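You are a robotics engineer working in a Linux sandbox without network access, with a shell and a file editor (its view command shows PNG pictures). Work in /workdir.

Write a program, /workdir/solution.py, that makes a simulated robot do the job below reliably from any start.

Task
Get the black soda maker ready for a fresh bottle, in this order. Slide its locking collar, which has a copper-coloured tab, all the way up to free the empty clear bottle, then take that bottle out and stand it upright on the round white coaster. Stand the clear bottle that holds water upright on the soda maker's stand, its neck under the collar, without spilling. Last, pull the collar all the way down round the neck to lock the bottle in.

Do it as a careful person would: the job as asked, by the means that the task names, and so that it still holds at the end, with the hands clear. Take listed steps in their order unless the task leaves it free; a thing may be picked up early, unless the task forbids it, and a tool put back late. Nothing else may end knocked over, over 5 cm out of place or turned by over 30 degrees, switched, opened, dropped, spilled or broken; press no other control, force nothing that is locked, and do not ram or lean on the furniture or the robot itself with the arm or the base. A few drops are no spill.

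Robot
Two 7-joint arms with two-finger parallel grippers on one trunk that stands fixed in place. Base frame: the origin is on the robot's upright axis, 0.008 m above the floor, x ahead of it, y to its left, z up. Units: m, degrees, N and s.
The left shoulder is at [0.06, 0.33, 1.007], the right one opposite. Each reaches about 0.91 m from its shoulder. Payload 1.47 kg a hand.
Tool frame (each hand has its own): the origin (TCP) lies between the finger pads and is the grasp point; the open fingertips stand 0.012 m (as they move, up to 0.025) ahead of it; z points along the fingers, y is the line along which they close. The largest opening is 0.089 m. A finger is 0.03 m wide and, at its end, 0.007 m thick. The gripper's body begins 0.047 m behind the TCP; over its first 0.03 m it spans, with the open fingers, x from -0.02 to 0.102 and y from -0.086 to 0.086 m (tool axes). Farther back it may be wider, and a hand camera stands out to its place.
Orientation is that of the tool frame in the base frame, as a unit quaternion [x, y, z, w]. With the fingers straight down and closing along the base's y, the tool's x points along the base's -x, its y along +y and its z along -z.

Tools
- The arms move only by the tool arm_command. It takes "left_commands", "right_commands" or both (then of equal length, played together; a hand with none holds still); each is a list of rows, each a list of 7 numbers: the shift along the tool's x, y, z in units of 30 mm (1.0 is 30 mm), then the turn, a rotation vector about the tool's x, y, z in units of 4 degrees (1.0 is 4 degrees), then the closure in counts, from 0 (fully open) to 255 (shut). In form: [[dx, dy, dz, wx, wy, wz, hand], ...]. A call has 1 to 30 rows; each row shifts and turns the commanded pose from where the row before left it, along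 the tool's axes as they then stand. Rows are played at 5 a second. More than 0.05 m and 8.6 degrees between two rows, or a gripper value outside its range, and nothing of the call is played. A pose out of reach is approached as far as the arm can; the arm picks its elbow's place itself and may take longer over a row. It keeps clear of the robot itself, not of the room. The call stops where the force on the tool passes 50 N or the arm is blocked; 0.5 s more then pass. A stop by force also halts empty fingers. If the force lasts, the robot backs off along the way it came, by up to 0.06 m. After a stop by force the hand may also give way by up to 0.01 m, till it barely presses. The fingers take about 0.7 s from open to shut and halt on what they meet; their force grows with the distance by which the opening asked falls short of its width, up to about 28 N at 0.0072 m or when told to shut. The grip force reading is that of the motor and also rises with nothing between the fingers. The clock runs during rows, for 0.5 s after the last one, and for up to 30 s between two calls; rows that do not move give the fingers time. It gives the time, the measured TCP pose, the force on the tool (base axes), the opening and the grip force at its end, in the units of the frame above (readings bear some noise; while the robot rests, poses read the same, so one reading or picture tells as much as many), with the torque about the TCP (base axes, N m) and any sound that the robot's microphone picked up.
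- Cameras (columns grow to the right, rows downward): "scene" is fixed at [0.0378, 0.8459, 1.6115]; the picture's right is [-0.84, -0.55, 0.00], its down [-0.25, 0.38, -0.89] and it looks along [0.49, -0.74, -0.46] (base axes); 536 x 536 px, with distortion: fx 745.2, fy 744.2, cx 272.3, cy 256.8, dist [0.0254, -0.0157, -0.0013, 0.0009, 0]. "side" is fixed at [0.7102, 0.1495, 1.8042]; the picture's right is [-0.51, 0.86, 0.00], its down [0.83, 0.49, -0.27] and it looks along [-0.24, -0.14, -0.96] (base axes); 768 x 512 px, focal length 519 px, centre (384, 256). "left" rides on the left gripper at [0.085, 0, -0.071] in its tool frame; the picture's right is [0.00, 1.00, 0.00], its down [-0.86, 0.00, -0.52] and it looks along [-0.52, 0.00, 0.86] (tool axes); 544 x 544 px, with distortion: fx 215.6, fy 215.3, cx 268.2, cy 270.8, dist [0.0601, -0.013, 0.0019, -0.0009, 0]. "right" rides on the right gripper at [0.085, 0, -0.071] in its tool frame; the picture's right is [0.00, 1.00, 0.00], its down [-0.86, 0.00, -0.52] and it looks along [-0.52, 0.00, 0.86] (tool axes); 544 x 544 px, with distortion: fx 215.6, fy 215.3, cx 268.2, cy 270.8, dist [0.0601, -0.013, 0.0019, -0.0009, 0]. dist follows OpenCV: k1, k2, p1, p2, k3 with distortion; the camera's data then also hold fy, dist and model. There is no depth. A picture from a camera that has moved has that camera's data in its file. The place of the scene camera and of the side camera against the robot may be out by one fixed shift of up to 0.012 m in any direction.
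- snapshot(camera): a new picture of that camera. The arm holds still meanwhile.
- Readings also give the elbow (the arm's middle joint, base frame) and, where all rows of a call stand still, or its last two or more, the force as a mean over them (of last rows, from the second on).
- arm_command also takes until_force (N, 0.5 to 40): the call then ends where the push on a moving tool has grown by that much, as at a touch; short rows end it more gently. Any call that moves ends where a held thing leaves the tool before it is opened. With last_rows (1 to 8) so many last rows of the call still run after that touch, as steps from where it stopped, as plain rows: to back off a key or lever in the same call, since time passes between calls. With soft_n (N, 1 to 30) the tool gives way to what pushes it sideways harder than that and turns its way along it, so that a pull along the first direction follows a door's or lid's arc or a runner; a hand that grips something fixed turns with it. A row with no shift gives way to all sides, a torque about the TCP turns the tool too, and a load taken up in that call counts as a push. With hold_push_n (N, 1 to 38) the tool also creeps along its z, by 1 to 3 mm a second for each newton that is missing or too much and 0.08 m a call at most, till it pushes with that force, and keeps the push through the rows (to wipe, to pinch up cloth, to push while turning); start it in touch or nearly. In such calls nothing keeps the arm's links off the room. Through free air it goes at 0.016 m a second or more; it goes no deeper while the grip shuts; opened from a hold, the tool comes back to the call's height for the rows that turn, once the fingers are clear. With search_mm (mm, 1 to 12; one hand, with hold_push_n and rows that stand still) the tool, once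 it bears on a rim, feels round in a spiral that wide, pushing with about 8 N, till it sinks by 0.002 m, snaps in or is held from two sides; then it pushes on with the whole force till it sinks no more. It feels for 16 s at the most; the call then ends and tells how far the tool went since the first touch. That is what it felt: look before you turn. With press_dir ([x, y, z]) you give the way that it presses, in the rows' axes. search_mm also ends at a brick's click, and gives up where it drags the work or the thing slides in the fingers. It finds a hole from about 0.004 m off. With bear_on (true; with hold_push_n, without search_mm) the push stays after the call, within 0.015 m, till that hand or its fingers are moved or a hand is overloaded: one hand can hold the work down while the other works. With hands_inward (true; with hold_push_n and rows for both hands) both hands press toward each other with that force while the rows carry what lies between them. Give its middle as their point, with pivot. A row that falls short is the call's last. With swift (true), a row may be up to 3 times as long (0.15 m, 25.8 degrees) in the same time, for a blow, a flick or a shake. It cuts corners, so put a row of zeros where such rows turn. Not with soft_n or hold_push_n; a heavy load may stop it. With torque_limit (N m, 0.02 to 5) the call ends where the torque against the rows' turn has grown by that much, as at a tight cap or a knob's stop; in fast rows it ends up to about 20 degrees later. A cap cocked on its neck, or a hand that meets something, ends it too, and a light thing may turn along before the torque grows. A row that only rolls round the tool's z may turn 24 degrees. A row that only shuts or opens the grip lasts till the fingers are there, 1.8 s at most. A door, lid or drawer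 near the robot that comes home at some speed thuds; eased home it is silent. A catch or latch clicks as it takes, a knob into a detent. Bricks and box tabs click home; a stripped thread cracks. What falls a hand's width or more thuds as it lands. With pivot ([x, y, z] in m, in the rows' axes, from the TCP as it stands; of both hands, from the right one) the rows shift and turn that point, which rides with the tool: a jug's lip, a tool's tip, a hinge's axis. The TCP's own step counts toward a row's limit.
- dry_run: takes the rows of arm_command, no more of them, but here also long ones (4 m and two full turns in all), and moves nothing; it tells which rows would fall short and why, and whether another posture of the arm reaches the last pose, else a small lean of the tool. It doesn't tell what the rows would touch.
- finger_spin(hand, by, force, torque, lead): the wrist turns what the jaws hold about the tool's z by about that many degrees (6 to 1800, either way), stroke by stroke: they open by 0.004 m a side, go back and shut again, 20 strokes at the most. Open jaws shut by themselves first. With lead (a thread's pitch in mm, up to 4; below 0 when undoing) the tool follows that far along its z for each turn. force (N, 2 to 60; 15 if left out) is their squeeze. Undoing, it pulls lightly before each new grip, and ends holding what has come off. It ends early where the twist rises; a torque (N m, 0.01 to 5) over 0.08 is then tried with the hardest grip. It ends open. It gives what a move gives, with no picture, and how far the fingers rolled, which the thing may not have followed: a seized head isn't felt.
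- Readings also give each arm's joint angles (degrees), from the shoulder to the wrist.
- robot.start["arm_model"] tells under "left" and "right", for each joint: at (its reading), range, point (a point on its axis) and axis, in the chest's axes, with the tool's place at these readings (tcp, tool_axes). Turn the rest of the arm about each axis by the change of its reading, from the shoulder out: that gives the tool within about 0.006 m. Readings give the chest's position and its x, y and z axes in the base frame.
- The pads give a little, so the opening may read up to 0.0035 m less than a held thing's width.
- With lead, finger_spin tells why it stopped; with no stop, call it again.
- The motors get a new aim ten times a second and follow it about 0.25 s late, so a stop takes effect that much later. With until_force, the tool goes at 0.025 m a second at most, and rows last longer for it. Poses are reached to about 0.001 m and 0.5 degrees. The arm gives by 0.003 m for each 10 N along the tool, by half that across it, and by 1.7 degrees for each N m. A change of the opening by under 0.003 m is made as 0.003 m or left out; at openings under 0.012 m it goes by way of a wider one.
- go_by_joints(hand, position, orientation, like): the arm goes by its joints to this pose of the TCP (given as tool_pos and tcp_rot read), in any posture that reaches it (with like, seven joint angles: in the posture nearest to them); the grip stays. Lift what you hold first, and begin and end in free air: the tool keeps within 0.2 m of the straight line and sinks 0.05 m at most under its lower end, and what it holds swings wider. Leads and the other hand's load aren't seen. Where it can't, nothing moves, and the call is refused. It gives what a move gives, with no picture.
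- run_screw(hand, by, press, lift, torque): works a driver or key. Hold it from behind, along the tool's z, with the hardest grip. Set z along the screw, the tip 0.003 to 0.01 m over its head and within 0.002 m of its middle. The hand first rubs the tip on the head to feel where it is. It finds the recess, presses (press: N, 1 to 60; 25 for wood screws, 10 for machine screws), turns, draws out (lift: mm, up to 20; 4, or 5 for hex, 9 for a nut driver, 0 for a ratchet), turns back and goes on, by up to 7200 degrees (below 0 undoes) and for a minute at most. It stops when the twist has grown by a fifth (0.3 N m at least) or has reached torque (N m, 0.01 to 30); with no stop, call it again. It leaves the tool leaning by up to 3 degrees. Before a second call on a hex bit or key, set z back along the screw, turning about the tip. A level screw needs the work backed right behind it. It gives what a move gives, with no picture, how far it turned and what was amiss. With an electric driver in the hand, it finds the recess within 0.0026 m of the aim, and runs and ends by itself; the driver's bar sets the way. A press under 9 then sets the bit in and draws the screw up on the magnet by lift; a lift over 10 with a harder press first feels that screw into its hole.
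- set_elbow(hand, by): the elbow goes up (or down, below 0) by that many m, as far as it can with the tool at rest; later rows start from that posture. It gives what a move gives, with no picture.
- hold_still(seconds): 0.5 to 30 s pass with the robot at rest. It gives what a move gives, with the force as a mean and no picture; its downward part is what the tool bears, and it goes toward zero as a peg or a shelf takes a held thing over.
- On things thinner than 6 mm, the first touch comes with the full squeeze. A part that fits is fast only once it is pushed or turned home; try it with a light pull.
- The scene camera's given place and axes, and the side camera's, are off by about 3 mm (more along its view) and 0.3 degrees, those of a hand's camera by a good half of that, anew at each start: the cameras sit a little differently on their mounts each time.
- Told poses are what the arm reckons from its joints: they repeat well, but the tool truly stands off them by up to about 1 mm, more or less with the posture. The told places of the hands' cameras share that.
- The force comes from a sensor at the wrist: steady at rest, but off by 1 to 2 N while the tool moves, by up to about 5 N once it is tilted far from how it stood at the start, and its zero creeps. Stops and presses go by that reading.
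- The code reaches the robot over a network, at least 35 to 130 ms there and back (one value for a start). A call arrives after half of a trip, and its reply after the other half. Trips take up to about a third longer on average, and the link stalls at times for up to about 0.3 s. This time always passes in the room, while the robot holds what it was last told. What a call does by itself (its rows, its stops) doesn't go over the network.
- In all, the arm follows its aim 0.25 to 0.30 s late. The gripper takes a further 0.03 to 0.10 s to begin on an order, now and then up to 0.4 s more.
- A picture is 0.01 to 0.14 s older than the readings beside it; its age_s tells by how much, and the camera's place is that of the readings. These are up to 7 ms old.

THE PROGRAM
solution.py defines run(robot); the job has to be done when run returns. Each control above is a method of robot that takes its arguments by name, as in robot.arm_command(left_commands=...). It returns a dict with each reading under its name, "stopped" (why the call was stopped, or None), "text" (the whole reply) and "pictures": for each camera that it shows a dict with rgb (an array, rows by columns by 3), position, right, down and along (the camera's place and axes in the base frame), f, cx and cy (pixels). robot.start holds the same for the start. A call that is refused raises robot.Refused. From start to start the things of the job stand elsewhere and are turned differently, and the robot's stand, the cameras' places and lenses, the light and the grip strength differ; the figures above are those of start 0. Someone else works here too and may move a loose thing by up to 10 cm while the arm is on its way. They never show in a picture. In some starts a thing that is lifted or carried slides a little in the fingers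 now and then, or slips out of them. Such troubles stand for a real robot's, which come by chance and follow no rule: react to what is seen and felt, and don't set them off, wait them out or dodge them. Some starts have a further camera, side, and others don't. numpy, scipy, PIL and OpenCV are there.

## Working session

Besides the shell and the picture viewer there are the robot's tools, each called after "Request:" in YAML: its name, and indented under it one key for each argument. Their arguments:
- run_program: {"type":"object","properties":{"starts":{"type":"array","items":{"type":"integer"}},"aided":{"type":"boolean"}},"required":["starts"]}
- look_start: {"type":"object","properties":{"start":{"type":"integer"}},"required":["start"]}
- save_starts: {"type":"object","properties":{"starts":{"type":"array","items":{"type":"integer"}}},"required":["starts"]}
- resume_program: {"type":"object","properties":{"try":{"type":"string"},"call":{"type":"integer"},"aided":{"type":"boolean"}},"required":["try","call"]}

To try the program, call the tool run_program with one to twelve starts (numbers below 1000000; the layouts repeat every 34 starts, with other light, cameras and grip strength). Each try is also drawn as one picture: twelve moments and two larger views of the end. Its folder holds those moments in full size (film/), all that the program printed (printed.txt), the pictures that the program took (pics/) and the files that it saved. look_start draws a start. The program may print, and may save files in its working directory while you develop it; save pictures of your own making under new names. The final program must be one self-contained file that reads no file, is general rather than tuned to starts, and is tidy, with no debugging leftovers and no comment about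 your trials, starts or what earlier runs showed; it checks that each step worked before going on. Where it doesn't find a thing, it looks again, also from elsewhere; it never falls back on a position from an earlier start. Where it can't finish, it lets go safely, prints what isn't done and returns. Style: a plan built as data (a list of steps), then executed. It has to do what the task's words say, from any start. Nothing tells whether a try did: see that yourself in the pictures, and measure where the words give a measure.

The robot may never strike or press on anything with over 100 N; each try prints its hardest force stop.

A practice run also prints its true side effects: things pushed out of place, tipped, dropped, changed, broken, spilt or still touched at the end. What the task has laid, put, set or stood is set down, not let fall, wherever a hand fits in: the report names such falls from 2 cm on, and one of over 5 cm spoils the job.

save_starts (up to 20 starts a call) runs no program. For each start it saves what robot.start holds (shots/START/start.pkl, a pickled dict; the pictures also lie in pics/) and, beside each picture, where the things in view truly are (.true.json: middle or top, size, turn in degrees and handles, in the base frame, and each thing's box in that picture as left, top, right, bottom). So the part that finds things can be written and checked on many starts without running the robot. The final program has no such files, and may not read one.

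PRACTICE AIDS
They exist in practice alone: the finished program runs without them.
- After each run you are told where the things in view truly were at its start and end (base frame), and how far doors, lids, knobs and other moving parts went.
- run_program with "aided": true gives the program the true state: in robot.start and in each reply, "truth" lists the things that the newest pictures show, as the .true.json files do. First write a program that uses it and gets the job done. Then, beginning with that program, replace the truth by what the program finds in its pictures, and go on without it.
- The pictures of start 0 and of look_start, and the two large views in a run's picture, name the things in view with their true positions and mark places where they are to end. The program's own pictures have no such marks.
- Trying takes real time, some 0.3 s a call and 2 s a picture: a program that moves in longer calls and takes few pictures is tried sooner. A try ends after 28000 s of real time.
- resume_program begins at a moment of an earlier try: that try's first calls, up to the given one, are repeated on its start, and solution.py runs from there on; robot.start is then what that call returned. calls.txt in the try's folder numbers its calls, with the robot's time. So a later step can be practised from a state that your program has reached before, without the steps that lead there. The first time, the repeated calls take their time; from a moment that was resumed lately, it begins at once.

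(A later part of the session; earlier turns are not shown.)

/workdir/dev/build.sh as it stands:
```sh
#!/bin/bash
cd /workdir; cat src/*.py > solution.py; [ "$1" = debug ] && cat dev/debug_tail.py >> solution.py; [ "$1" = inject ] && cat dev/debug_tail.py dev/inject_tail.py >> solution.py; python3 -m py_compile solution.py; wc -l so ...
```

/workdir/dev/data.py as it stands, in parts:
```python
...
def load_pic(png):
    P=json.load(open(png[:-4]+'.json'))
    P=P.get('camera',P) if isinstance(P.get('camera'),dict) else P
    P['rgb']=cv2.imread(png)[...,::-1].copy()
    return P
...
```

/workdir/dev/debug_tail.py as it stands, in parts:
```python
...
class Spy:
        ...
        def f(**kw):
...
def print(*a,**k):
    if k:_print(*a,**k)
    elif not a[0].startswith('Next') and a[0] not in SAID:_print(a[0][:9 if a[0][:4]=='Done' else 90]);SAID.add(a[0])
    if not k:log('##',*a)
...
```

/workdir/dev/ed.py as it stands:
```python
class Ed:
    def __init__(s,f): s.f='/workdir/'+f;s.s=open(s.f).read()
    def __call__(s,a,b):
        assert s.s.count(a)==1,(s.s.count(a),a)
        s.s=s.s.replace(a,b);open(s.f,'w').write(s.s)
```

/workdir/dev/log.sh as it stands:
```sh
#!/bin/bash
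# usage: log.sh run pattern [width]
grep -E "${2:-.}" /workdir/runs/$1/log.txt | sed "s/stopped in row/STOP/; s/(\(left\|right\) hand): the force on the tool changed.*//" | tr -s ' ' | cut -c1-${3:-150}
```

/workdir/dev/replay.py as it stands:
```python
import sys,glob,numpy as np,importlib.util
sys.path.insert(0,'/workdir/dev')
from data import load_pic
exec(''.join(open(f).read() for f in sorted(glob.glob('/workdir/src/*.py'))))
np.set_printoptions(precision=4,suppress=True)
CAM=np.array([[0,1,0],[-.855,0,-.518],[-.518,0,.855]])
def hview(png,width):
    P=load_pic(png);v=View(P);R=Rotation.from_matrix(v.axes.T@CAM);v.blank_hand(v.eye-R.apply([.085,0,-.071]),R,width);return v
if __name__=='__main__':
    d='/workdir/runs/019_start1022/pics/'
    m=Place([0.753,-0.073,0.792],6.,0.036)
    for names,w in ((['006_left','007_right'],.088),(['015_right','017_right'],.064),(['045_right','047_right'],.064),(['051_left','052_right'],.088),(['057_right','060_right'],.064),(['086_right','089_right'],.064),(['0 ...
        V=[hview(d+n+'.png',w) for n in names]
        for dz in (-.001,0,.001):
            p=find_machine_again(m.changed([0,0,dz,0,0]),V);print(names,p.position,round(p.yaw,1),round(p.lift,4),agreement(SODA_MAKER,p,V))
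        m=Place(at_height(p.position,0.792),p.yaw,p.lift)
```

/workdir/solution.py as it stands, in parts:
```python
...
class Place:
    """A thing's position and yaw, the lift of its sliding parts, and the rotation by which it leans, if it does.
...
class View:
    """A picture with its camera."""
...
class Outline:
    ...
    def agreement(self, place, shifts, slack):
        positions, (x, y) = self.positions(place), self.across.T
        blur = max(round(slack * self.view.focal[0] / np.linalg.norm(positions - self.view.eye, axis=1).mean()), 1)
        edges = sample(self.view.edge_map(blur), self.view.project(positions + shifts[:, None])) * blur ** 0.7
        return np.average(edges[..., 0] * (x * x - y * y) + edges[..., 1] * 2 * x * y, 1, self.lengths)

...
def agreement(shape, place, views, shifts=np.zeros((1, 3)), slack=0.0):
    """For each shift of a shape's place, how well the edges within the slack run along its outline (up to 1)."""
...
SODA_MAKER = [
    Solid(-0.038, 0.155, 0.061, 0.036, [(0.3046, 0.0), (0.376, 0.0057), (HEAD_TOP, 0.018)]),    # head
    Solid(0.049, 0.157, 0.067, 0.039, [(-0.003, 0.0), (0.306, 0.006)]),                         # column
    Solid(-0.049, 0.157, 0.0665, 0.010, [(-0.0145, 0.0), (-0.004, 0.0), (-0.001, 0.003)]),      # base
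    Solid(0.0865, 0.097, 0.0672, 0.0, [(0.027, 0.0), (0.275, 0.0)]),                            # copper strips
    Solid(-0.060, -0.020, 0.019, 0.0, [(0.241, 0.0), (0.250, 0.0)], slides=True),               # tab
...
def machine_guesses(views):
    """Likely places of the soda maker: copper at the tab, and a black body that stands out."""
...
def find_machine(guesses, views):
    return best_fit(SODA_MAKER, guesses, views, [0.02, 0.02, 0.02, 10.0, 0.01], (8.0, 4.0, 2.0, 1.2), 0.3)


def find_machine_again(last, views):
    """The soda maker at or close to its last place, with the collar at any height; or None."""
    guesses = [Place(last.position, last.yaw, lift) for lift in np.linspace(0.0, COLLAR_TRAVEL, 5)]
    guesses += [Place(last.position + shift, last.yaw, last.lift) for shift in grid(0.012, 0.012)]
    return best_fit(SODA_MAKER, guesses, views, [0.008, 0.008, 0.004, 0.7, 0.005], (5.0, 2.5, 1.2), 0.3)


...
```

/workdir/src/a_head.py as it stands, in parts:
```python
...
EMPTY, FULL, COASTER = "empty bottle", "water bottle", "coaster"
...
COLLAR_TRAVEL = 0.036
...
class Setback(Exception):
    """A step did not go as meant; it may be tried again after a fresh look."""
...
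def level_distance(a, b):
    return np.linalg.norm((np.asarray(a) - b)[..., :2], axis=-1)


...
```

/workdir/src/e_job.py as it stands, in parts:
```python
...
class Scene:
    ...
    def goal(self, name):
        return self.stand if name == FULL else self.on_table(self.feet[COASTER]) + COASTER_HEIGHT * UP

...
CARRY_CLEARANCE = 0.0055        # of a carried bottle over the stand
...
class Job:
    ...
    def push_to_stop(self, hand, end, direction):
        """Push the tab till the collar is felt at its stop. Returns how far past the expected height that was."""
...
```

```bash
cd /workdir && cat > /tmp/e.py <<'E'
import sys; sys.path.insert(0,'dev')
from ed import Ed
r=Ed('src/e_job.py')
r('''NEARBY = 0.16                                   # how far from its last place a thing is looked for
''','''NEARBY = 0.16                                   # how far from its last place a thing is looked for
# How far a close look may show a bottle off its goal, the collar off its stop, and a neck off its place in the fingers.
TOLERANCES = {EMPTY: 0.011, FULL: 0.0045, "collar": 0.0025, "grip": 0.0044}
''')
r('''        self.in_place = set()       # the bottles that a close look has shown at their goals
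''','''        self.in_place = set()       # the bottles that a close look has shown at their goals
        self.tolerances = dict(TOLERANCES)
''')
r('''    def fixed_views(self):''','''    def check_within(self, tolerance, error, complaint):
        """A tolerance widens each time it is missed: an error that stays when a step is redone is the camera's."""
        if error > self.tolerances[tolerance]:
            self.tolerances[tolerance] += 0.001
            raise Setback(complaint)

    def fixed_views(self):''')
r('''(self.collar > 0)) > 0.006:''','''(self.collar > 0)) > COLLAR_TRAVEL / 3:''')
r('''        return self.slide - self.made_up > 0.8 * CARRY_CLEARANCE
''','''        return self.slide - self.made_up > self.scene.tolerances["grip"]
''')
r('''        if self.hangs_low:
            raise Setback(f"the {self.name} slid in the fingers")
''','''        self.scene.check_within("grip", self.slide, f"the {self.name} slid in the fingers")
''')
r('''TOLERANCES = {EMPTY: 0.011, FULL: 0.0045}       # of a bottle's place on the coaster, and under the collar
''','')
r('''self.hands.values()])
        self.tolerances = dict(TOLERANCES)
''','''self.hands.values()])
''')
r('''        beyond = self.push_to_stop(hand, end, direction)
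''','''        scene.collar = 0
        beyond = self.push_to_stop(hand, end, direction)
''')
r('''        if beyond < -0.004 or (COLLAR_TRAVEL * (direction > 0) - scene.machine.lift) * direction > 0.0025:
            scene.in_place.discard(FULL)
            raise Setback("the collar did not go all the way")
''','''        short = max(-beyond - 0.0015, (COLLAR_TRAVEL * (direction > 0) - scene.machine.lift) * direction)
        if short > COLLAR_TRAVEL / 6:       # it may have met the bottle's neck
            scene.in_place.discard(FULL)
        scene.check_within("collar", short, "the collar did not go all the way")
''')
r('''        if level_distance(scene.feet[name], scene.goal(name)) > self.tolerances[name] + allowance:
            self.tolerances[name] += 0.001      # what stays after several tries is the camera's error
            raise Setback(f"the {name} stands off its place")
''','''        error = level_distance(scene.feet[name], scene.goal(name))
        scene.check_within(name, error - allowance, f"the {name} stands off its place")
''')
r('MOST_ROUNDS = 16','MOST_ROUNDS = 20')
r=Ed('src/b_wfind.py')
r('''(8.0, 4.0, 2.0, 1.2), 0.3)''','''(8.0, 4.0, 2.0, 1.2), 0.26)''')
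E
python3 /tmp/e.py; dev/build.sh; awk 'length>120 {print FILENAME":"FNR}' src/*.py; python3 -c "print([s%34 for s in (1002,1005,1008,1011,1014,1017,1020,1023,1026,1029,1031,1033)])"
```

```text
1283 solution.py
[16, 19, 22, 25, 28, 31, 0, 3, 6, 9, 11, 13]
```

Request:
run_program:
  starts: [1002,1005,1008,1011,1014,1017,1020,1023,1026,1029,1031,1033]

```text
start 1002: the program ran to its end; ended at 673 s after 426 calls; force stops 0; side effects: none; picture: runs/020_start1002/film.png
truly, at the start (base frame, m): soda maker sealing collar middle [0.719, -0.054, 1.043], slid to 0.0358 (shut 0.0, open 0.036); soda bottle middle [0.726, -0.055, 0.916], turned -4.0 degrees; blank coaster middle [0.56, -0.105, 0.777], turned -179.0 degrees; soda bottle middle [0.702, 0.097, 0.896], turned -45.0 degrees; soda maker stand top [0.726, -0.055, 0.794], turned -94.0 degrees
truly, at the end (base frame, m): soda maker sealing collar middle [0.719, -0.054, 1.043], slid to 0.0358 (shut 0.0, open 0.036); soda bottle middle [0.726, -0.055, 0.916], turned -4.0 degrees; blank coaster middle [0.56, -0.105, 0.777], turned -179.0 degrees; soda bottle middle [0.702, 0.097, 0.896], turned -45.0 degrees; soda maker stand top [0.726, -0.055, 0.794], turned -94.0 degrees; vitamin bottle cap middle [0.591, 0.335, 0.911], turned -86.0 degrees; lipstick cap middle [0.535, 0.278, 0.825], turned -93.0 degrees; lipstick middle [0.535, 0.278, 0.807], turned -93.0 degrees; vitamin bottle middle [0.591, 0.335, 0.843], turned -86.0 degrees; face cream jar lid middle [0.57, 0.406, 0.821], turned -102.0 degrees; toner bottle lid middle [0.662, 0.45, 0.94], turned to -0.0 degrees (shut 0.0, open 130.0); soda maker gas button middle [0.768, -0.057, 1.199], slid to -0.0 (shut 0.0,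 open 0.005); earbud case middle [0.522, 0.043, 0.785], turned -86.0 degrees
truly, parts that move: soda maker sealing collar slides from 0 (shut) to 36 (open) mm: 35.8 at the start, 35.8 to 35.8 on the way, 35.8 at the end; toner bottle lid turns from 0 (shut) to 130 (open) degrees: -0 at the start, -0 to -0 on the way, -0 at the end; soda maker gas button slides from 0 (shut) to 5 (open) mm: -0 at the start, -0 to -0 on the way, -0 at the end; blush compact lid turns from 0 (shut) to 120 (open) degrees: -0 at the start, -0 to -0 on the way, -0 at the end
Next: slide the collar all the way up.
Setback: the soda maker's top was not felt.
Next: slide the collar all the way up.
Setback: the soda maker's top was not felt.
Next: slide the collar all the way up.
Setback: the soda maker's top was not felt.
Next: slide the collar all the way up.
Setback: the soda maker's top was not felt.
Next: slide the collar all the way up.
Setback: the soda maker's top was not felt.
Next: slide the collar all the way up.
Setback: the soda maker's top was not felt.
Next: slide the collar all the way up.
Setback: the soda maker's top was not felt.
Next: slide the collar all the way up.
Setback: the soda maker's top was not felt.
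Next: slide the collar all the way up.
Setback: the soda maker's top was not felt.
Next: slide the collar all the way up.
Setback: the soda maker's top was not felt.
Next: slide the collar all the way up.
Setback: the soda maker's top was not felt.
Next: slide the collar all the way up.
Setback: the soda maker's top was not felt.
Next: slide the collar all the way up.
Setback: the soda maker's top was not felt.
Next: slide the collar all the way up.
Setback: the soda maker's top was not felt.
Next: slide the collar all the way up.
Setback: the soda maker's top was not felt.
Next: slide the collar all the way up.
Setback: the soda maker's top was not felt.
Next: slide the collar all the way up.
Setback: the soda maker's top was not felt.
Next: slide the collar all the way up.
Setback: the soda maker's top was not felt.
Next: slide the collar all the way up.
Setback: the soda maker's top was not felt.
Next: slide the collar all the way up.
Setback: the soda maker's top was not felt.
Not done: slide the collar all the way up; stand the empty bottle on the coaster; stand the water bottle under the collar; pull the collar all the way down round its neck.

start 1005: the program ran to its end; ended at 272 s after 197 calls; force stops 0; side effects: none; picture: runs/020_start1005/film.png
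truly, at the start (base frame, m): soda maker sealing collar middle [0.719, -0.085, 1.032], slid to 0.0358 (shut 0.0, open 0.036); soda bottle middle [0.725, -0.086, 0.906], turned -5.0 degrees; blank coaster middle [0.557, -0.234, 0.766], turned -26.0 degrees; soda bottle middle [0.585, -0.081, 0.886], turned -96.0 degrees; soda maker stand top [0.725, -0.086, 0.783], turned -95.0 degrees; soda maker gas button middle [0.767, -0.09, 1.189], slid to -0.0 (shut 0.0, open 0.005); vitamin bottle cap middle [0.601, 0.307, 0.901], turned -88.0 degrees
truly, at the end (base frame, m): soda maker sealing collar middle [0.719, -0.085, 1.032], slid to 0.0357 (shut 0.0, open 0.036); soda bottle middle [0.555, -0.233, 0.892], turned -40.0 degrees; blank coaster middle [0.557, -0.234, 0.766], turned -26.0 degrees; soda bottle middle [0.727, -0.088, 0.906], turned -96.0 degrees; soda maker stand top [0.725, -0.086, 0.783], turned -95.0 degrees; vitamin bottle cap middle [0.601, 0.307, 0.901], turned -88.0 degrees; lipstick cap middle [0.543, 0.252, 0.815], turned -94.0 degrees; lipstick middle [0.543, 0.252, 0.796], turned -94.0 degrees; vitamin bottle middle [0.601, 0.307, 0.833], turned -88.0 degrees; soda maker gas button middle [0.767, -0.09, 1.189], slid to -0.0 (shut 0.0, open 0.005); toner bottle lid middle [0.675, 0.421, 0.929], turned to -0.0 degrees (shut 0.0, open 130.0); face cream jar lid middle [0.582, 0.379, 0.811], turned -103.0 degrees
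truly, parts that move: soda maker sealing collar slides from 0 (shut) to 36 (open) mm: 35.8 at the start, -0 to 35.8 on the way, 35.7 at the end; soda maker gas button slides from 0 (shut) to 5 (open) mm: -0 at the start, -0 to -0 on the way, -0 at the end; toner bottle lid turns from 0 (shut) to 130 (open) degrees: -0 at the start, -0 to -0 on the way, -0 at the end; blush compact lid turns from 0 (shut) to 120 (open) degrees: -0 at the start, -0 to -0 on the way, -0 at the end; micellar water bottle lid turns from 0 (shut) to 130 (open) degrees: -0 at the start, -0 to -0 on the way, -0 at the end
Next: clear the way to the soda maker.
Next: slide the collar all the way up.
Next: stand the empty bottle on the coaster.
Next: stand the water bottle under the collar.
Next: pull the collar all the way down round its neck.
Done: the water bottle is locked in, and the empty one stands on the coaster.

start 1008: the program ran to its end; ended at 215 s after 157 calls; force stops 0; side effects: none; picture: runs/020_start1008/film.png
truly, at the start (base frame, m): soda maker sealing collar middle [0.758, -0.056, 1.048], slid to 0.0358 (shut 0.0, open 0.036); soda bottle middle [0.764, -0.056, 0.921], turned 1.0 degrees; blank coaster middle [0.631, -0.227, 0.782], turned 68.0 degrees; soda bottle middle [0.67, 0.181, 0.901], turned -138.0 degrees; soda maker stand top [0.764, -0.056, 0.799], turned -89.0 degrees; vitamin bottle cap middle [0.598, 0.321, 0.916], turned -81.0 degrees; lipstick cap middle [0.547, 0.26, 0.83], turned -88.0 degrees; earbud case middle [0.553, 0.026, 0.79], turned -81.0 degrees; lipstick middle [0.547, 0.26, 0.812], turned -88.0 degrees; soda maker gas button middle [0.806, -0.055, 1.204], slid to -0.0 (shut 0.0, open 0.005)
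truly, at the end (base frame, m): soda maker sealing collar middle [0.758, -0.056, 1.048], slid to 0.0358 (shut 0.0, open 0.036); soda bottle middle [0.634, -0.227, 0.907], turned -19.0 degrees; blank coaster middle [0.631, -0.227, 0.782], turned 68.0 degrees; soda bottle middle [0.763, -0.055, 0.921], turned -148.0 degrees; soda maker stand top [0.764, -0.056, 0.799], turned -89.0 degrees; vitamin bottle cap middle [0.598, 0.321, 0.916], turned -81.0 degrees; lipstick cap middle [0.547, 0.26, 0.83], turned -88.0 degrees; lipstick middle [0.547, 0.26, 0.812], turned -88.0 degrees; vitamin bottle middle [0.598, 0.321, 0.848], turned -81.0 degrees; face cream jar lid middle [0.571, 0.391, 0.826], turned -97.0 degrees; toner bottle lid middle [0.66, 0.443, 0.945], turned to -0.0 degrees (shut 0.0, open 130.0); face cream jar middle [0.571, 0.391, 0.804], turned -97.0 degrees
truly, parts that move: soda maker sealing collar slides from 0 (shut) to 36 (open) mm: 35.8 at the start, -0 to 35.8 on the way, 35.8 at the end; soda maker gas button slides from 0 (shut) to 5 (open) mm: -0 at the start, -0 to -0 on the way, -0 at the end; toner bottle lid turns from 0 (shut) to 130 (open) degrees: -0 at the start, -0 to -0 on the way, -0 at the end; blush compact lid turns from 0 (shut) to 120 (open) degrees: -0 at the start, -0 to -0 on the way, -0 at the end; micellar water bottle lid turns from 0 (shut) to 130 (open) degrees: -0 at the start, -0 to -0 on the way, -0 at the end
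Next: slide the collar all the way up.
Next: stand the empty bottle on the coaster.
Next: stand the water bottle under the collar.
Next: pull the collar all the way down round its neck.
Done: the water bottle is locked in, and the empty one stands on the coaster.

start 1011: the program ran to its end; ended at 199 s after 152 calls; force stops 0; side effects: none; picture: runs/020_start1011/film.png
truly, at the start (base frame, m): soda maker sealing collar middle [0.76, 0.04, 1.038], slid to 0.0358 (shut 0.0, open 0.036); soda bottle middle [0.766, 0.041, 0.911], turned 5.0 degrees; blank coaster middle [0.645, -0.142, 0.772], turned -104.0 degrees; soda bottle middle [0.697, 0.225, 0.891], turned 104.0 degrees; soda maker stand top [0.766, 0.041, 0.789], turned -85.0 degrees
truly, at the end (base frame, m): soda maker sealing collar middle [0.76, 0.04, 1.038], slid to 0.0358 (shut 0.0, open 0.036); soda bottle middle [0.649, -0.146, 0.897], turned -30.0 degrees; blank coaster middle [0.645, -0.142, 0.772], turned -104.0 degrees; soda bottle middle [0.766, 0.04, 0.911], turned 99.0 degrees; soda maker stand top [0.766, 0.041, 0.789], turned -85.0 degrees; vitamin bottle cap middle [0.572, 0.405, 0.906], turned -77.0 degrees; lipstick cap middle [0.526, 0.34, 0.82], turned -84.0 degrees; lipstick middle [0.526, 0.34, 0.802], turned -84.0 degrees; vitamin bottle middle [0.572, 0.405, 0.838], turned -77.0 degrees; earbud case middle [0.549, 0.106, 0.78], turned -77.0 degrees
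truly, parts that move: soda maker sealing collar slides from 0 (shut) to 36 (open) mm: 35.8 at the start, -0 to 35.8 on the way, 35.8 at the end; soda maker gas button slides from 0 (shut) to 5 (open) mm: -0 at the start, -0 to -0 on the way, -0 at the end; blush compact lid turns from 0 (shut) to 120 (open) degrees: -0 at the start, -0 to -0 on the way, -0 at the end; micellar water bottle lid turns from 0 (shut) to 130 (open) degrees: -0 at the start, -0 to -0 on the way, -0 at the end; toner bottle lid turns from 0 (shut) to 130 (open) degrees: -0 at the start, -0 to -0 on the way, -0 at the end
Next: slide the collar all the way up.
Next: stand the empty bottle on the coaster.
Next: stand the water bottle under the collar.
Next: pull the collar all the way down round its neck.
Done: the water bottle is locked in, and the empty one stands on the coaster.

start 1014: the program ran to its end; ended at 221 s after 159 calls; force stops 0; side effects: none; picture: runs/020_start1014/film.png
truly, at the start (base frame, m): soda maker sealing collar middle [0.773, -0.014, 1.042], slid to 0.0358 (shut 0.0, open 0.036); soda bottle middle [0.779, -0.014, 0.916], turned 6.0 degrees; blank coaster middle [0.612, -0.154, 0.776], turned -162.0 degrees; soda bottle middle [0.71, 0.232, 0.896], turned -66.0 degrees; soda maker stand top [0.779, -0.014, 0.793], turned -84.0 degrees; vitamin bottle cap middle [0.581, 0.348, 0.911], turned -76.0 degrees
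truly, at the end (base frame, m): soda maker sealing collar middle [0.773, -0.014, 1.042], slid to 0.0358 (shut 0.0, open 0.036); soda bottle middle [0.613, -0.155, 0.902], turned -2.0 degrees; blank coaster middle [0.612, -0.154, 0.776], turned -162.0 degrees; soda bottle middle [0.78, -0.013, 0.916], turned -75.0 degrees; soda maker stand top [0.779, -0.014, 0.793], turned -84.0 degrees; vitamin bottle cap middle [0.581, 0.348, 0.911], turned -76.0 degrees; lipstick cap middle [0.536, 0.283, 0.825], turned -83.0 degrees; lipstick middle [0.536, 0.283, 0.806], turned -83.0 degrees; vitamin bottle middle [0.581, 0.348, 0.843], turned -76.0 degrees; face cream jar lid middle [0.549, 0.415, 0.821], turned -92.0 degrees; toner bottle lid middle [0.633, 0.474, 0.94], turned to -0.0 degrees (shut 0.0, open 130.0)
truly, parts that move: soda maker sealing collar slides from 0 (shut) to 36 (open) mm: 35.8 at the start, -0 to 35.8 on the way, 35.8 at the end; toner bottle lid turns from 0 (shut) to 130 (open) degrees: -0 at the start, -0 to -0 on the way, -0 at the end; soda maker gas button slides from 0 (shut) to 5 (open) mm: -0 at the start, -0 to -0 on the way, -0 at the end; blush compact lid turns from 0 (shut) to 120 (open) degrees: -0 at the start, -0 to -0 on the way, -0 at the end; micellar water bottle lid turns from 0 (shut) to 130 (open) degrees: -0 at the start, -0 to -0 on the way, -0 at the end
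Next: slide the collar all the way up.
Next: stand the empty bottle on the coaster.
Next: stand the water bottle under the collar.
Next: pull the collar all the way down round its neck.
Done: the water bottle is locked in, and the empty one stands on the coaster.

start 1017: the program ran to its end; ended at 236 s after 171 calls; force stops 0; side effects: none; picture: runs/020_start1017/film.png
truly, at the start (base frame, m): soda maker sealing collar middle [0.745, -0.076, 1.032], slid to 0.0358 (shut 0.0, open 0.036); soda bottle middle [0.751, -0.076, 0.905], turned -7.0 degrees; blank coaster middle [0.571, -0.131, 0.766], turned 103.0 degrees; soda bottle middle [0.697, 0.156, 0.885], turned 171.0 degrees; soda maker stand top [0.751, -0.076, 0.783], turned -97.0 degrees
truly, at the end (base frame, m): soda maker sealing collar middle [0.745, -0.076, 1.032], slid to 0.0358 (shut 0.0, open 0.036); soda bottle middle [0.574, -0.134, 0.891], turned -21.0 degrees; blank coaster middle [0.571, -0.131, 0.766], turned 103.0 degrees; soda bottle middle [0.753, -0.076, 0.905], turned 130.0 degrees; soda maker stand top [0.751, -0.076, 0.783], turned -97.0 degrees; vitamin bottle cap middle [0.637, 0.32, 0.9], turned -89.0 degrees; lipstick cap middle [0.579, 0.266, 0.814], turned -96.0 degrees; lipstick middle [0.579, 0.266, 0.796], turned -96.0 degrees; vitamin bottle middle [0.637, 0.32, 0.832], turned -89.0 degrees
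truly, parts that move: soda maker sealing collar slides from 0 (shut) to 36 (open) mm: 35.8 at the start, -0 to 35.8 on the way, 35.8 at the end; soda maker gas button slides from 0 (shut) to 5 (open) mm: -0 at the start, -0 to -0 on the way, -0 at the end; blush compact lid turns from 0 (shut) to 120 (open) degrees: -0 at the start, -0 to -0 on the way, -0 at the end; micellar water bottle lid turns from 0 (shut) to 130 (open) degrees: -0 at the start, -0 to -0 on the way, -0 at the end; toner bottle lid turns from 0 (shut) to 130 (open) degrees: -0 at the start, -0 to -0 on the way, -0 at the end
Next: slide the collar all the way up.
Next: stand the empty bottle on the coaster.
Next: stand the water bottle under the collar.
Setback: stopped in row 5 (right hand): the held thing left the tool; the commanded pose is now the measured one.
Next: stand the water bottle under the collar.
Next: pull the collar all the way down round its neck.
Done: the water bottle is locked in, and the empty one stands on the coaster.

start 1020: the program ran to its end; ended at 203 s after 152 calls; force stops 0; side effects: none; picture: runs/020_start1020/film.png
truly, at the start (base frame, m): soda maker sealing collar middle [0.744, -0.047, 1.039], slid to 0.0358 (shut 0.0, open 0.036); soda bottle middle [0.751, -0.047, 0.912], turned 1.0 degrees; blank coaster middle [0.615, -0.178, 0.773], turned 27.0 degrees; soda bottle middle [0.704, 0.173, 0.892], turned 127.0 degrees; soda maker stand top [0.751, -0.047, 0.79], turned -89.0 degrees; vitamin bottle cap middle [0.582, 0.329, 0.907], turned -81.0 degrees
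truly, at the end (base frame, m): soda maker sealing collar middle [0.744, -0.047, 1.04], slid to 0.0353 (shut 0.0, open 0.036); soda bottle middle [0.619, -0.179, 0.898], turned -20.0 degrees; blank coaster middle [0.615, -0.178, 0.773], turned 27.0 degrees; soda bottle middle [0.749, -0.049, 0.913], turned 113.0 degrees; soda maker stand top [0.751, -0.047, 0.79], turned -89.0 degrees; vitamin bottle cap middle [0.582, 0.329, 0.907], turned -81.0 degrees; lipstick cap middle [0.531, 0.268, 0.821], turned -88.0 degrees; lipstick middle [0.531, 0.268, 0.803], turned -88.0 degrees; vitamin bottle middle [0.582, 0.329, 0.839], turned -81.0 degrees; toner bottle lid middle [0.643, 0.451, 0.936], turned to -0.0 degrees (shut 0.0, open 130.0); face cream jar lid middle [0.555, 0.399, 0.817], turned -97.0 degrees
truly, parts that move: soda maker sealing collar slides from 0 (shut) to 36 (open) mm: 35.8 at the start, -0 to 35.8 on the way, 35.3 at the end; toner bottle lid turns from 0 (shut) to 130 (open) degrees: -0 at the start, -0 to -0 on the way, -0 at the end; soda maker gas button slides from 0 (shut) to 5 (open) mm: -0 at the start, -0 to -0 on the way, -0 at the end; blush compact lid turns from 0 (shut) to 120 (open) degrees: -0 at the start, -0 to -0 on the way, -0 at the end; micellar water bottle lid turns from 0 (shut) to 130 (open) degrees: -0 at the start, -0 to -0 on the way, -0 at the end
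Next: slide the collar all the way up.
Next: stand the empty bottle on the coaster.
Next: stand the water bottle under the collar.
Next: pull the collar all the way down round its neck.
Done: the water bottle is locked in, and the empty one stands on the coaster.

start 1023: the program ran to its end; ended at 220 s after 163 calls; force stops 0; side effects: none; picture: runs/020_start1023/film.png
truly, at the start (base frame, m): soda maker sealing collar middle [0.728, 0.099, 1.03], slid to 0.0358 (shut 0.0, open 0.036); soda bottle middle [0.734, 0.099, 0.903], turned 6.0 degrees; blank coaster middle [0.578, -0.105, 0.763], turned -176.0 degrees; soda bottle middle [0.608, 0.319, 0.883], turned 91.0 degrees; soda maker stand top [0.734, 0.099, 0.78], turned -84.0 degrees; soda maker gas button middle [0.776, 0.104, 1.186], slid to -0.0 (shut 0.0, open 0.005)
truly, at the end (base frame, m): soda maker sealing collar middle [0.728, 0.099, 1.03], slid to 0.0356 (shut 0.0, open 0.036); soda bottle middle [0.583, -0.105, 0.889], turned 2.0 degrees; blank coaster middle [0.578, -0.105, 0.763], turned -176.0 degrees; soda bottle middle [0.733, 0.098, 0.903], turned 80.0 degrees; soda maker stand top [0.734, 0.099, 0.78], turned -84.0 degrees; vitamin bottle cap middle [0.533, 0.459, 0.898], turned -76.0 degrees; lipstick cap middle [0.488, 0.393, 0.812], turned -83.0 degrees; earbud case middle [0.516, 0.16, 0.771], turned -76.0 degrees; soda maker gas button middle [0.776, 0.104, 1.186], slid to -0.0 (shut 0.0, open 0.005); lipstick middle [0.488, 0.393, 0.793], turned -83.0 degrees; blush compact lid middle [0.563, 0.148, 0.775], turned to -0.0 degrees (shut 0.0, open 120.0); blush compact middle [0.564, 0.148, 0.766], turned -82.0 degrees; vitamin bottle middle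 [0.533, 0.459, 0.83], turned -76.0 degrees
truly, parts that move: soda maker sealing collar slides from 0 (shut) to 36 (open) mm: 35.8 at the start, -0 to 35.8 on the way, 35.6 at the end; soda maker gas button slides from 0 (shut) to 5 (open) mm: -0 at the start, -0 to -0 on the way, -0 at the end; blush compact lid turns from 0 (shut) to 120 (open) degrees: -0 at the start, -0 to -0 on the way, -0 at the end; micellar water bottle lid turns from 0 (shut) to 130 (open) degrees: -0 at the start, -0 to -0 on the way, -0 at the end; toner bottle lid turns from 0 (shut) to 130 (open) degrees: -0 at the start, -0 to -0 on the way, -0 at the end
Next: slide the collar all the way up.
Next: stand the empty bottle on the coaster.
Next: stand the water bottle under the collar.
Next: pull the collar all the way down round its neck.
Done: the water bottle is locked in, and the empty one stands on the coaster.

start 1026: the program ran to its end; ended at 212 s after 158 calls; force stops 0; side effects: none; picture: runs/020_start1026/film.png
truly, at the start (base frame, m): soda maker sealing collar middle [0.718, -0.108, 1.041], slid to 0.0358 (shut 0.0, open 0.036); soda bottle middle [0.724, -0.108, 0.914], turned -4.0 degrees; blank coaster middle [0.54, -0.278, 0.775], turned 174.0 degrees; soda bottle middle [0.662, 0.062, 0.894], turned 131.0 degrees; soda maker stand top [0.724, -0.108, 0.792], turned -94.0 degrees
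truly, at the end (base frame, m): soda maker sealing collar middle [0.718, -0.108, 1.041], slid to 0.0358 (shut 0.0, open 0.036); soda bottle middle [0.54, -0.282, 0.9], turned -39.0 degrees; blank coaster middle [0.54, -0.278, 0.775], turned 174.0 degrees; soda bottle middle [0.725, -0.11, 0.914], turned 125.0 degrees; soda maker stand top [0.724, -0.108, 0.792], turned -94.0 degrees; vitamin bottle cap middle [0.589, 0.281, 0.909], turned -86.0 degrees; lipstick cap middle [0.533, 0.225, 0.823], turned -93.0 degrees; lipstick middle [0.533, 0.225, 0.805], turned -93.0 degrees; vitamin bottle middle [0.589, 0.281, 0.841], turned -86.0 degrees; toner bottle lid middle [0.661, 0.397, 0.938], turned to -0.0 degrees (shut 0.0, open 130.0); face cream jar lid middle [0.569, 0.353, 0.819], turned -102.0 degrees; soda maker gas button middle [0.766, -0.111, 1.197], slid to -0.0 (shut 0.0, open 0.005); face cream jar middle [0.569, 0.353, 0.797], turned -102.0 degrees
truly, parts that move: soda maker sealing collar slides from 0 (shut) to 36 (open) mm: 35.8 at the start, -0 to 35.8 on the way, 35.8 at the end; soda maker gas button slides from 0 (shut) to 5 (open) mm: -0 at the start, -0 to -0 on the way, -0 at the end; toner bottle lid turns from 0 (shut) to 130 (open) degrees: -0 at the start, -0 to -0 on the way, -0 at the end; blush compact lid turns from 0 (shut) to 120 (open) degrees: -0 at the start, -0 to -0 on the way, -0 at the end; micellar water bottle lid turns from 0 (shut) to 130 (open) degrees: -0 at the start, -0 to -0 on the way, -0 at the end
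Next: slide the collar all the way up.
Next: stand the empty bottle on the coaster.
Next: stand the water bottle under the collar.
Next: pull the collar all the way down round its neck.
Done: the water bottle is locked in, and the empty one stands on the coaster.

start 1029: the program ran to its end; ended at 210 s after 163 calls; force stops 0; side effects: none; picture: runs/020_start1029/film.png
truly, at the start (base frame, m): soda maker sealing collar middle [0.724, -0.027, 1.034], slid to 0.0358 (shut 0.0, open 0.036); soda bottle middle [0.731, -0.027, 0.907], turned -2.0 degrees; blank coaster middle [0.554, -0.19, 0.768], turned -58.0 degrees; soda bottle middle [0.558, 0.19, 0.887], turned -166.0 degrees; soda maker stand top [0.731, -0.027, 0.785], turned -92.0 degrees; soda maker gas button middle [0.773, -0.028, 1.19], slid to -0.0 (shut 0.0, open 0.005); vitamin bottle cap middle [0.586, 0.359, 0.902], turned -85.0 degrees
truly, at the end (base frame, m): soda maker sealing collar middle [0.724, -0.027, 1.034], slid to 0.0358 (shut 0.0, open 0.036); soda bottle middle [0.554, -0.191, 0.893], turned -17.0 degrees; blank coaster middle [0.554, -0.19, 0.768], turned -58.0 degrees; soda bottle middle [0.731, -0.027, 0.907], turned -171.0 degrees; soda maker stand top [0.731, -0.027, 0.785], turned -92.0 degrees; vitamin bottle cap middle [0.586, 0.359, 0.902], turned -85.0 degrees; lipstick cap middle [0.531, 0.301, 0.816], turned -91.0 degrees; lipstick middle [0.531, 0.301, 0.798], turned -91.0 degrees; vitamin bottle middle [0.586, 0.359, 0.834], turned -85.0 degrees; earbud case middle [0.524, 0.066, 0.776], turned -85.0 degrees
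truly, parts that move: soda maker sealing collar slides from 0 (shut) to 36 (open) mm: 35.8 at the start, -0 to 35.8 on the way, 35.8 at the end; soda maker gas button slides from 0 (shut) to 5 (open) mm: -0 at the start, -0 to -0 on the way, -0 at the end; blush compact lid turns from 0 (shut) to 120 (open) degrees: -0 at the start, -0 to -0 on the way, -0 at the end; micellar water bottle lid turns from 0 (shut) to 130 (open) degrees: -0 at the start, -0 to -0 on the way, -0 at the end; toner bottle lid turns from 0 (shut) to 130 (open) degrees: -0 at the start, -0 to -0 on the way, -0 at the end
Next: slide the collar all the way up.
Next: stand the empty bottle on the coaster.
Next: stand the water bottle under the collar.
Next: pull the collar all the way down round its neck.
Done: the water bottle is locked in, and the empty one stands on the coaster.

start 1031: the program ran to its end; ended at 209 s after 152 calls; force stops 0; side effects: none; picture: runs/020_start1031/film.png
truly, at the start (base frame, m): soda maker sealing collar middle [0.758, -0.085, 1.046], slid to 0.0358 (shut 0.0, open 0.036); soda bottle middle [0.764, -0.086, 0.919], turned -7.0 degrees; blank coaster middle [0.597, -0.218, 0.779], turned -36.0 degrees; soda bottle middle [0.715, 0.13, 0.899], turned -176.0 degrees; soda maker stand top [0.764, -0.086, 0.796], turned -97.0 degrees; vitamin bottle cap middle [0.65, 0.31, 0.914], turned -89.0 degrees; lipstick cap middle [0.591, 0.256, 0.828], turned -96.0 degrees
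truly, at the end (base frame, m): soda maker sealing collar middle [0.758, -0.085, 1.046], slid to 0.0358 (shut 0.0, open 0.036); soda bottle middle [0.603, -0.217, 0.905], turned -32.0 degrees; blank coaster middle [0.597, -0.217, 0.779], turned -36.0 degrees; soda bottle middle [0.764, -0.088, 0.919], turned 174.0 degrees; soda maker stand top [0.764, -0.086, 0.796], turned -97.0 degrees; vitamin bottle cap middle [0.65, 0.31, 0.914], turned -89.0 degrees; lipstick cap middle [0.591, 0.256, 0.828], turned -96.0 degrees; lipstick middle [0.591, 0.256, 0.809], turned -96.0 degrees; vitamin bottle middle [0.65, 0.31, 0.846], turned -89.0 degrees
truly, parts that move: soda maker sealing collar slides from 0 (shut) to 36 (open) mm: 35.8 at the start, -0 to 35.8 on the way, 35.8 at the end; soda maker gas button slides from 0 (shut) to 5 (open) mm: -0 at the start, -0 to -0 on the way, -0 at the end; blush compact lid turns from 0 (shut) to 120 (open) degrees: -0 at the start, -0 to -0 on the way, -0 at the end; micellar water bottle lid turns from 0 (shut) to 130 (open) degrees: -0 at the start, -0 to -0 on the way, -0 at the end; toner bottle lid turns from 0 (shut) to 130 (open) degrees: -0 at the start, -0 to -0 on the way, -0 at the end
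Next: slide the collar all the way up.
Next: stand the empty bottle on the coaster.
Next: stand the water bottle under the collar.
Next: pull the collar all the way down round its neck.
Done: the water bottle is locked in, and the empty one stands on the coaster.

start 1033: the program ran to its end; ended at 209 s after 154 calls; force stops 0; side effects: none; picture: runs/020_start1033/film.png
truly, at the start (base frame, m): soda maker sealing collar middle [0.713, -0.022, 1.031], slid to 0.0358 (shut 0.0, open 0.036); soda bottle middle [0.719, -0.022, 0.905], turned 0.0 degrees; blank coaster middle [0.592, -0.119, 0.765], turned 159.0 degrees; soda bottle middle [0.556, 0.157, 0.885], turned 135.0 degrees; soda maker stand top [0.719, -0.022, 0.782], turned -90.0 degrees; vitamin bottle cap middle [0.559, 0.358, 0.9], turned -82.0 degrees; lipstick cap middle [0.507, 0.298, 0.814], turned -89.0 degrees; soda maker gas button middle [0.761, -0.022, 1.188], slid to -0.0 (shut 0.0, open 0.005)
truly, at the end (base frame, m): soda maker sealing collar middle [0.713, -0.022, 1.031], slid to 0.0358 (shut 0.0, open 0.036); soda bottle middle [0.591, -0.119, 0.891], turned 0.0 degrees; blank coaster middle [0.592, -0.119, 0.765], turned 159.0 degrees; soda bottle middle [0.717, -0.022, 0.905], turned 108.0 degrees; soda maker stand top [0.719, -0.022, 0.782], turned -90.0 degrees; vitamin bottle cap middle [0.559, 0.358, 0.9], turned -82.0 degrees; lipstick cap middle [0.507, 0.298, 0.814], turned -89.0 degrees; lipstick middle [0.507, 0.298, 0.795], turned -89.0 degrees; vitamin bottle middle [0.559, 0.358, 0.832], turned -82.0 degrees; toner bottle lid middle [0.623, 0.478, 0.929], turned to -0.0 degrees (shut 0.0, open 130.0); face cream jar lid middle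 [0.534, 0.428, 0.81], turned -98.0 degrees; earbud case middle [0.509, 0.063, 0.773], turned -82.0 degrees; soda maker gas button middle [0.761, -0.022, 1.188], slid to -0.0 (shut 0.0, open 0.005)
truly, parts that move: soda maker sealing collar slides from 0 (shut) to 36 (open) mm: 35.8 at the start, -0 to 35.8 on the way, 35.8 at the end; soda maker gas button slides from 0 (shut) to 5 (open) mm: -0 at the start, -0 to -0 on the way, -0 at the end; toner bottle lid turns from 0 (shut) to 130 (open) degrees: -0 at the start, -0 to -0 on the way, -0 at the end; blush compact lid turns from 0 (shut) to 120 (open) degrees: -0 at the start, -0 to -0 on the way, -0 at the end; micellar water bottle lid turns from 0 (shut) to 130 (open) degrees: -0 at the start, -0 to -0 on the way, -0 at the end
Next: slide the collar all the way up.
Next: stand the empty bottle on the coaster.
Next: stand the water bottle under the collar.
Next: pull the collar all the way down round its neck.
Done: the water bottle is locked in, and the empty one stands on the coaster.
```

```bash
cd /workdir && cp solution.py dev/final_v2.py && cat > /tmp/r.py <<'E'
import sys;sys.path.insert(0,'/workdir/dev')
from replay import *
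from data import mosaic,upright
d='/workdir/runs/020_start1002/pics/'
fs=sorted(glob.glob(d+'*.png'));names=[f[len(d):-4] for f in fs];print(names[:18])
H=[n for n in names if ('left' in n or 'right' in n)]
m=Place([0.726,-0.055,0.794],-4.,0.0)
V=[hview(d+n+'.png',.088) for n in H[:4]];F=[View(load_pic(d+n+'.png')) for n in names[:4] if n[4]=='s']
p=find_machine(machine_guesses(V+F),V);print('first',p.position,p.yaw,p.lift,agreement(SODA_MAKER,p,V),agreement(SODA_MAKER,m,V))
for k,w in ((2,.088),(4,.064),(6,.088),(8,.064)):
    V=[hview(d+n+'.png',w) for n in H[k:k+2]]
    for g in (m,p):
        q=find_machine_again(g,V);print(H[k:k+2],q.position,round(q.yaw,1),round(q.lift,4),agreement(SODA_MAKER,q,V))
E
OMP_NUM_THREADS=1 python3 /tmp/r.py; dev/build.sh debug; echo "MOST_ROUNDS=2" >> solution.py
```

```text
['000_left', '000_right', '000_scene', '000_side', '006_left', '007_right', '008_scene', '009_side', '010_scene', '011_side', '015_right', '017_right', '035_left', '036_right', '037_scene', '038_side', '041_right', '044_right']
first [ 0.7141 -0.0531  0.8035] -3.383769619030805 -0.005598993813625629 [0.3222] [0.2383]
['006_left', '007_right'] [ 0.7353 -0.0462  0.7921] -3.3 0.0001 [0.3358]
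['006_left', '007_right'] [ 0.7144 -0.0523  0.8019] -3.6 -0.0058 [0.3303]
['015_right', '017_right'] [ 0.7268 -0.0516  0.797 ] -3.7 -0.0017 [0.5559]
['015_right', '017_right'] [ 0.7266 -0.0516  0.797 ] -3.6 -0.0019 [0.5549]
['035_left', '036_right'] [ 0.7127 -0.0516  0.7968] -4.1 -0.0004 [0.3499]
['035_left', '036_right'] [ 0.7149 -0.0526  0.8019] -3.6 -0.0055 [0.3472]
['041_right', '044_right'] [ 0.7264 -0.0517  0.7963] -3.7 -0.0014 [0.561]
['041_right', '044_right'] [ 0.7264 -0.0517  0.7966] -3.6 -0.0017 [0.5618]
1339 solution.py
```

Request:
run_program:
  starts: [1002]
  aided: true

```text
start 1002: the program ran to its end; ended at 77 s after 48 calls; force stops 0; side effects: none; picture: runs/021_start1002/film.png
truly, at the start (base frame, m): soda maker sealing collar middle [0.719, -0.054, 1.043], slid to 0.0358 (shut 0.0, open 0.036); soda bottle middle [0.726, -0.055, 0.916], turned -4.0 degrees; blank coaster middle [0.56, -0.105, 0.777], turned -179.0 degrees; soda bottle middle [0.702, 0.097, 0.896], turned -45.0 degrees; soda maker stand top [0.726, -0.055, 0.794], turned -94.0 degrees
truly, at the end (base frame, m): soda maker sealing collar middle [0.719, -0.054, 1.043], slid to 0.0358 (shut 0.0, open 0.036); soda bottle middle [0.726, -0.055, 0.916], turned -4.0 degrees; blank coaster middle [0.56, -0.105, 0.777], turned -179.0 degrees; soda bottle middle [0.702, 0.097, 0.896], turned -45.0 degrees; soda maker stand top [0.726, -0.055, 0.794], turned -94.0 degrees; vitamin bottle cap middle [0.591, 0.335, 0.911], turned -86.0 degrees; lipstick cap middle [0.535, 0.278, 0.825], turned -93.0 degrees; lipstick middle [0.535, 0.278, 0.807], turned -93.0 degrees; vitamin bottle middle [0.591, 0.335, 0.843], turned -86.0 degrees; face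 cream jar lid middle [0.57, 0.406, 0.821], turned -102.0 degrees; toner bottle lid middle [0.662, 0.45, 0.94], turned to -0.0 degrees (shut 0.0, open 130.0); soda maker gas button middle [0.768, -0.057, 1.199], slid to -0.0 (shut 0.0, open 0.005); earbud case middle [0.522, 0.043, 0.785], turned -86.0 degrees
truly, parts that move: soda maker sealing collar slides from 0 (shut) to 36 (open) mm: 35.8 at the start, 35.8 to 35.8 on the way, 35.8 at the end; toner bottle lid turns from 0 (shut) to 130 (open) degrees: -0 at the start, -0 to -0 on the way, -0 at the end; soda maker gas button slides from 0 (shut) to 5 (open) mm: -0 at the start, -0 to -0 on the way, -0 at the end; blush compact lid turns from 0 (shut) to 120 (open) degrees: -0 at the start, -0 to -0 on the way, -0 at the end
Setback: the soda maker's top was not felt.
Not done: slide the collar all the way up; stand the empty bottle on the coaster; stand th
```

```bash
cd /workdir && dev/log.sh 021_start1002 'note_m|steady|##' 130 | head -30
```

```text
 = note_machine [ 0.715 -0.0529 0.8027] -3.4 -0.0049 [0.33]
## Next: slide the collar all the way up.
 = note_machine [ 0.7273 -0.0516 0.8027] -3.4 -0.0028 [0.52]
 = note_machine [ 0.7269 -0.0517 0.8027] -3.6 -0.0020 [0.55]
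18 steady_machine<slide_collar l 24.8 [0.6077, -0.0243, 1.2734] [-13.6 25.1] F [1.5, 0.5, 0.6] w 0.0 
19 steady_machine<slide_collar l 27.7 [0.7049, -0.0474, 1.2419] [-13.4 25.1] F [1.4, 0.8, 0.9] w 0.0 
20 steady_machine<slide_collar l 31.7 [0.7039, -0.0469, 1.2146] [-13.4 25. ] F [1.8, 0.4, 1.7] w 0.0 STOP 17 
## Setback: the soda maker's top was not felt.
 = note_machine [ 0.7167 -0.0523 0.8027] -3.6 -0.0054 [0.35]
## Next: slide the collar all the way up.
 = note_machine [ 0.7229 -0.0514 0.8027] -3.6 0.0001 [0.5]
 = note_machine [ 0.7263 -0.0518 0.8027] -3.7 -0.0016 [0.55]
39 steady_machine<slide_collar l 57.9 [0.6077, -0.0245, 1.273] [-13.6 25.1] F [1.5, 0.6, 0.7] w 0.0 
40 steady_machine<slide_collar l 60.8 [0.7037, -0.0481, 1.2426] [-13.7 25.1] F [1.4, 0.5, 0.8] w 0.0 
41 steady_machine<slide_collar l 64.8 [0.7049, -0.0473, 1.2145] [-13.5 24.9] F [1.6, 0.4, 1.7] w 0.0 STOP 17 
## Setback: the soda maker's top was not felt.
## Not done: slide the collar all the way up; stand the empty bottle on the coaster; stand the water bottle under the collar; pull
```

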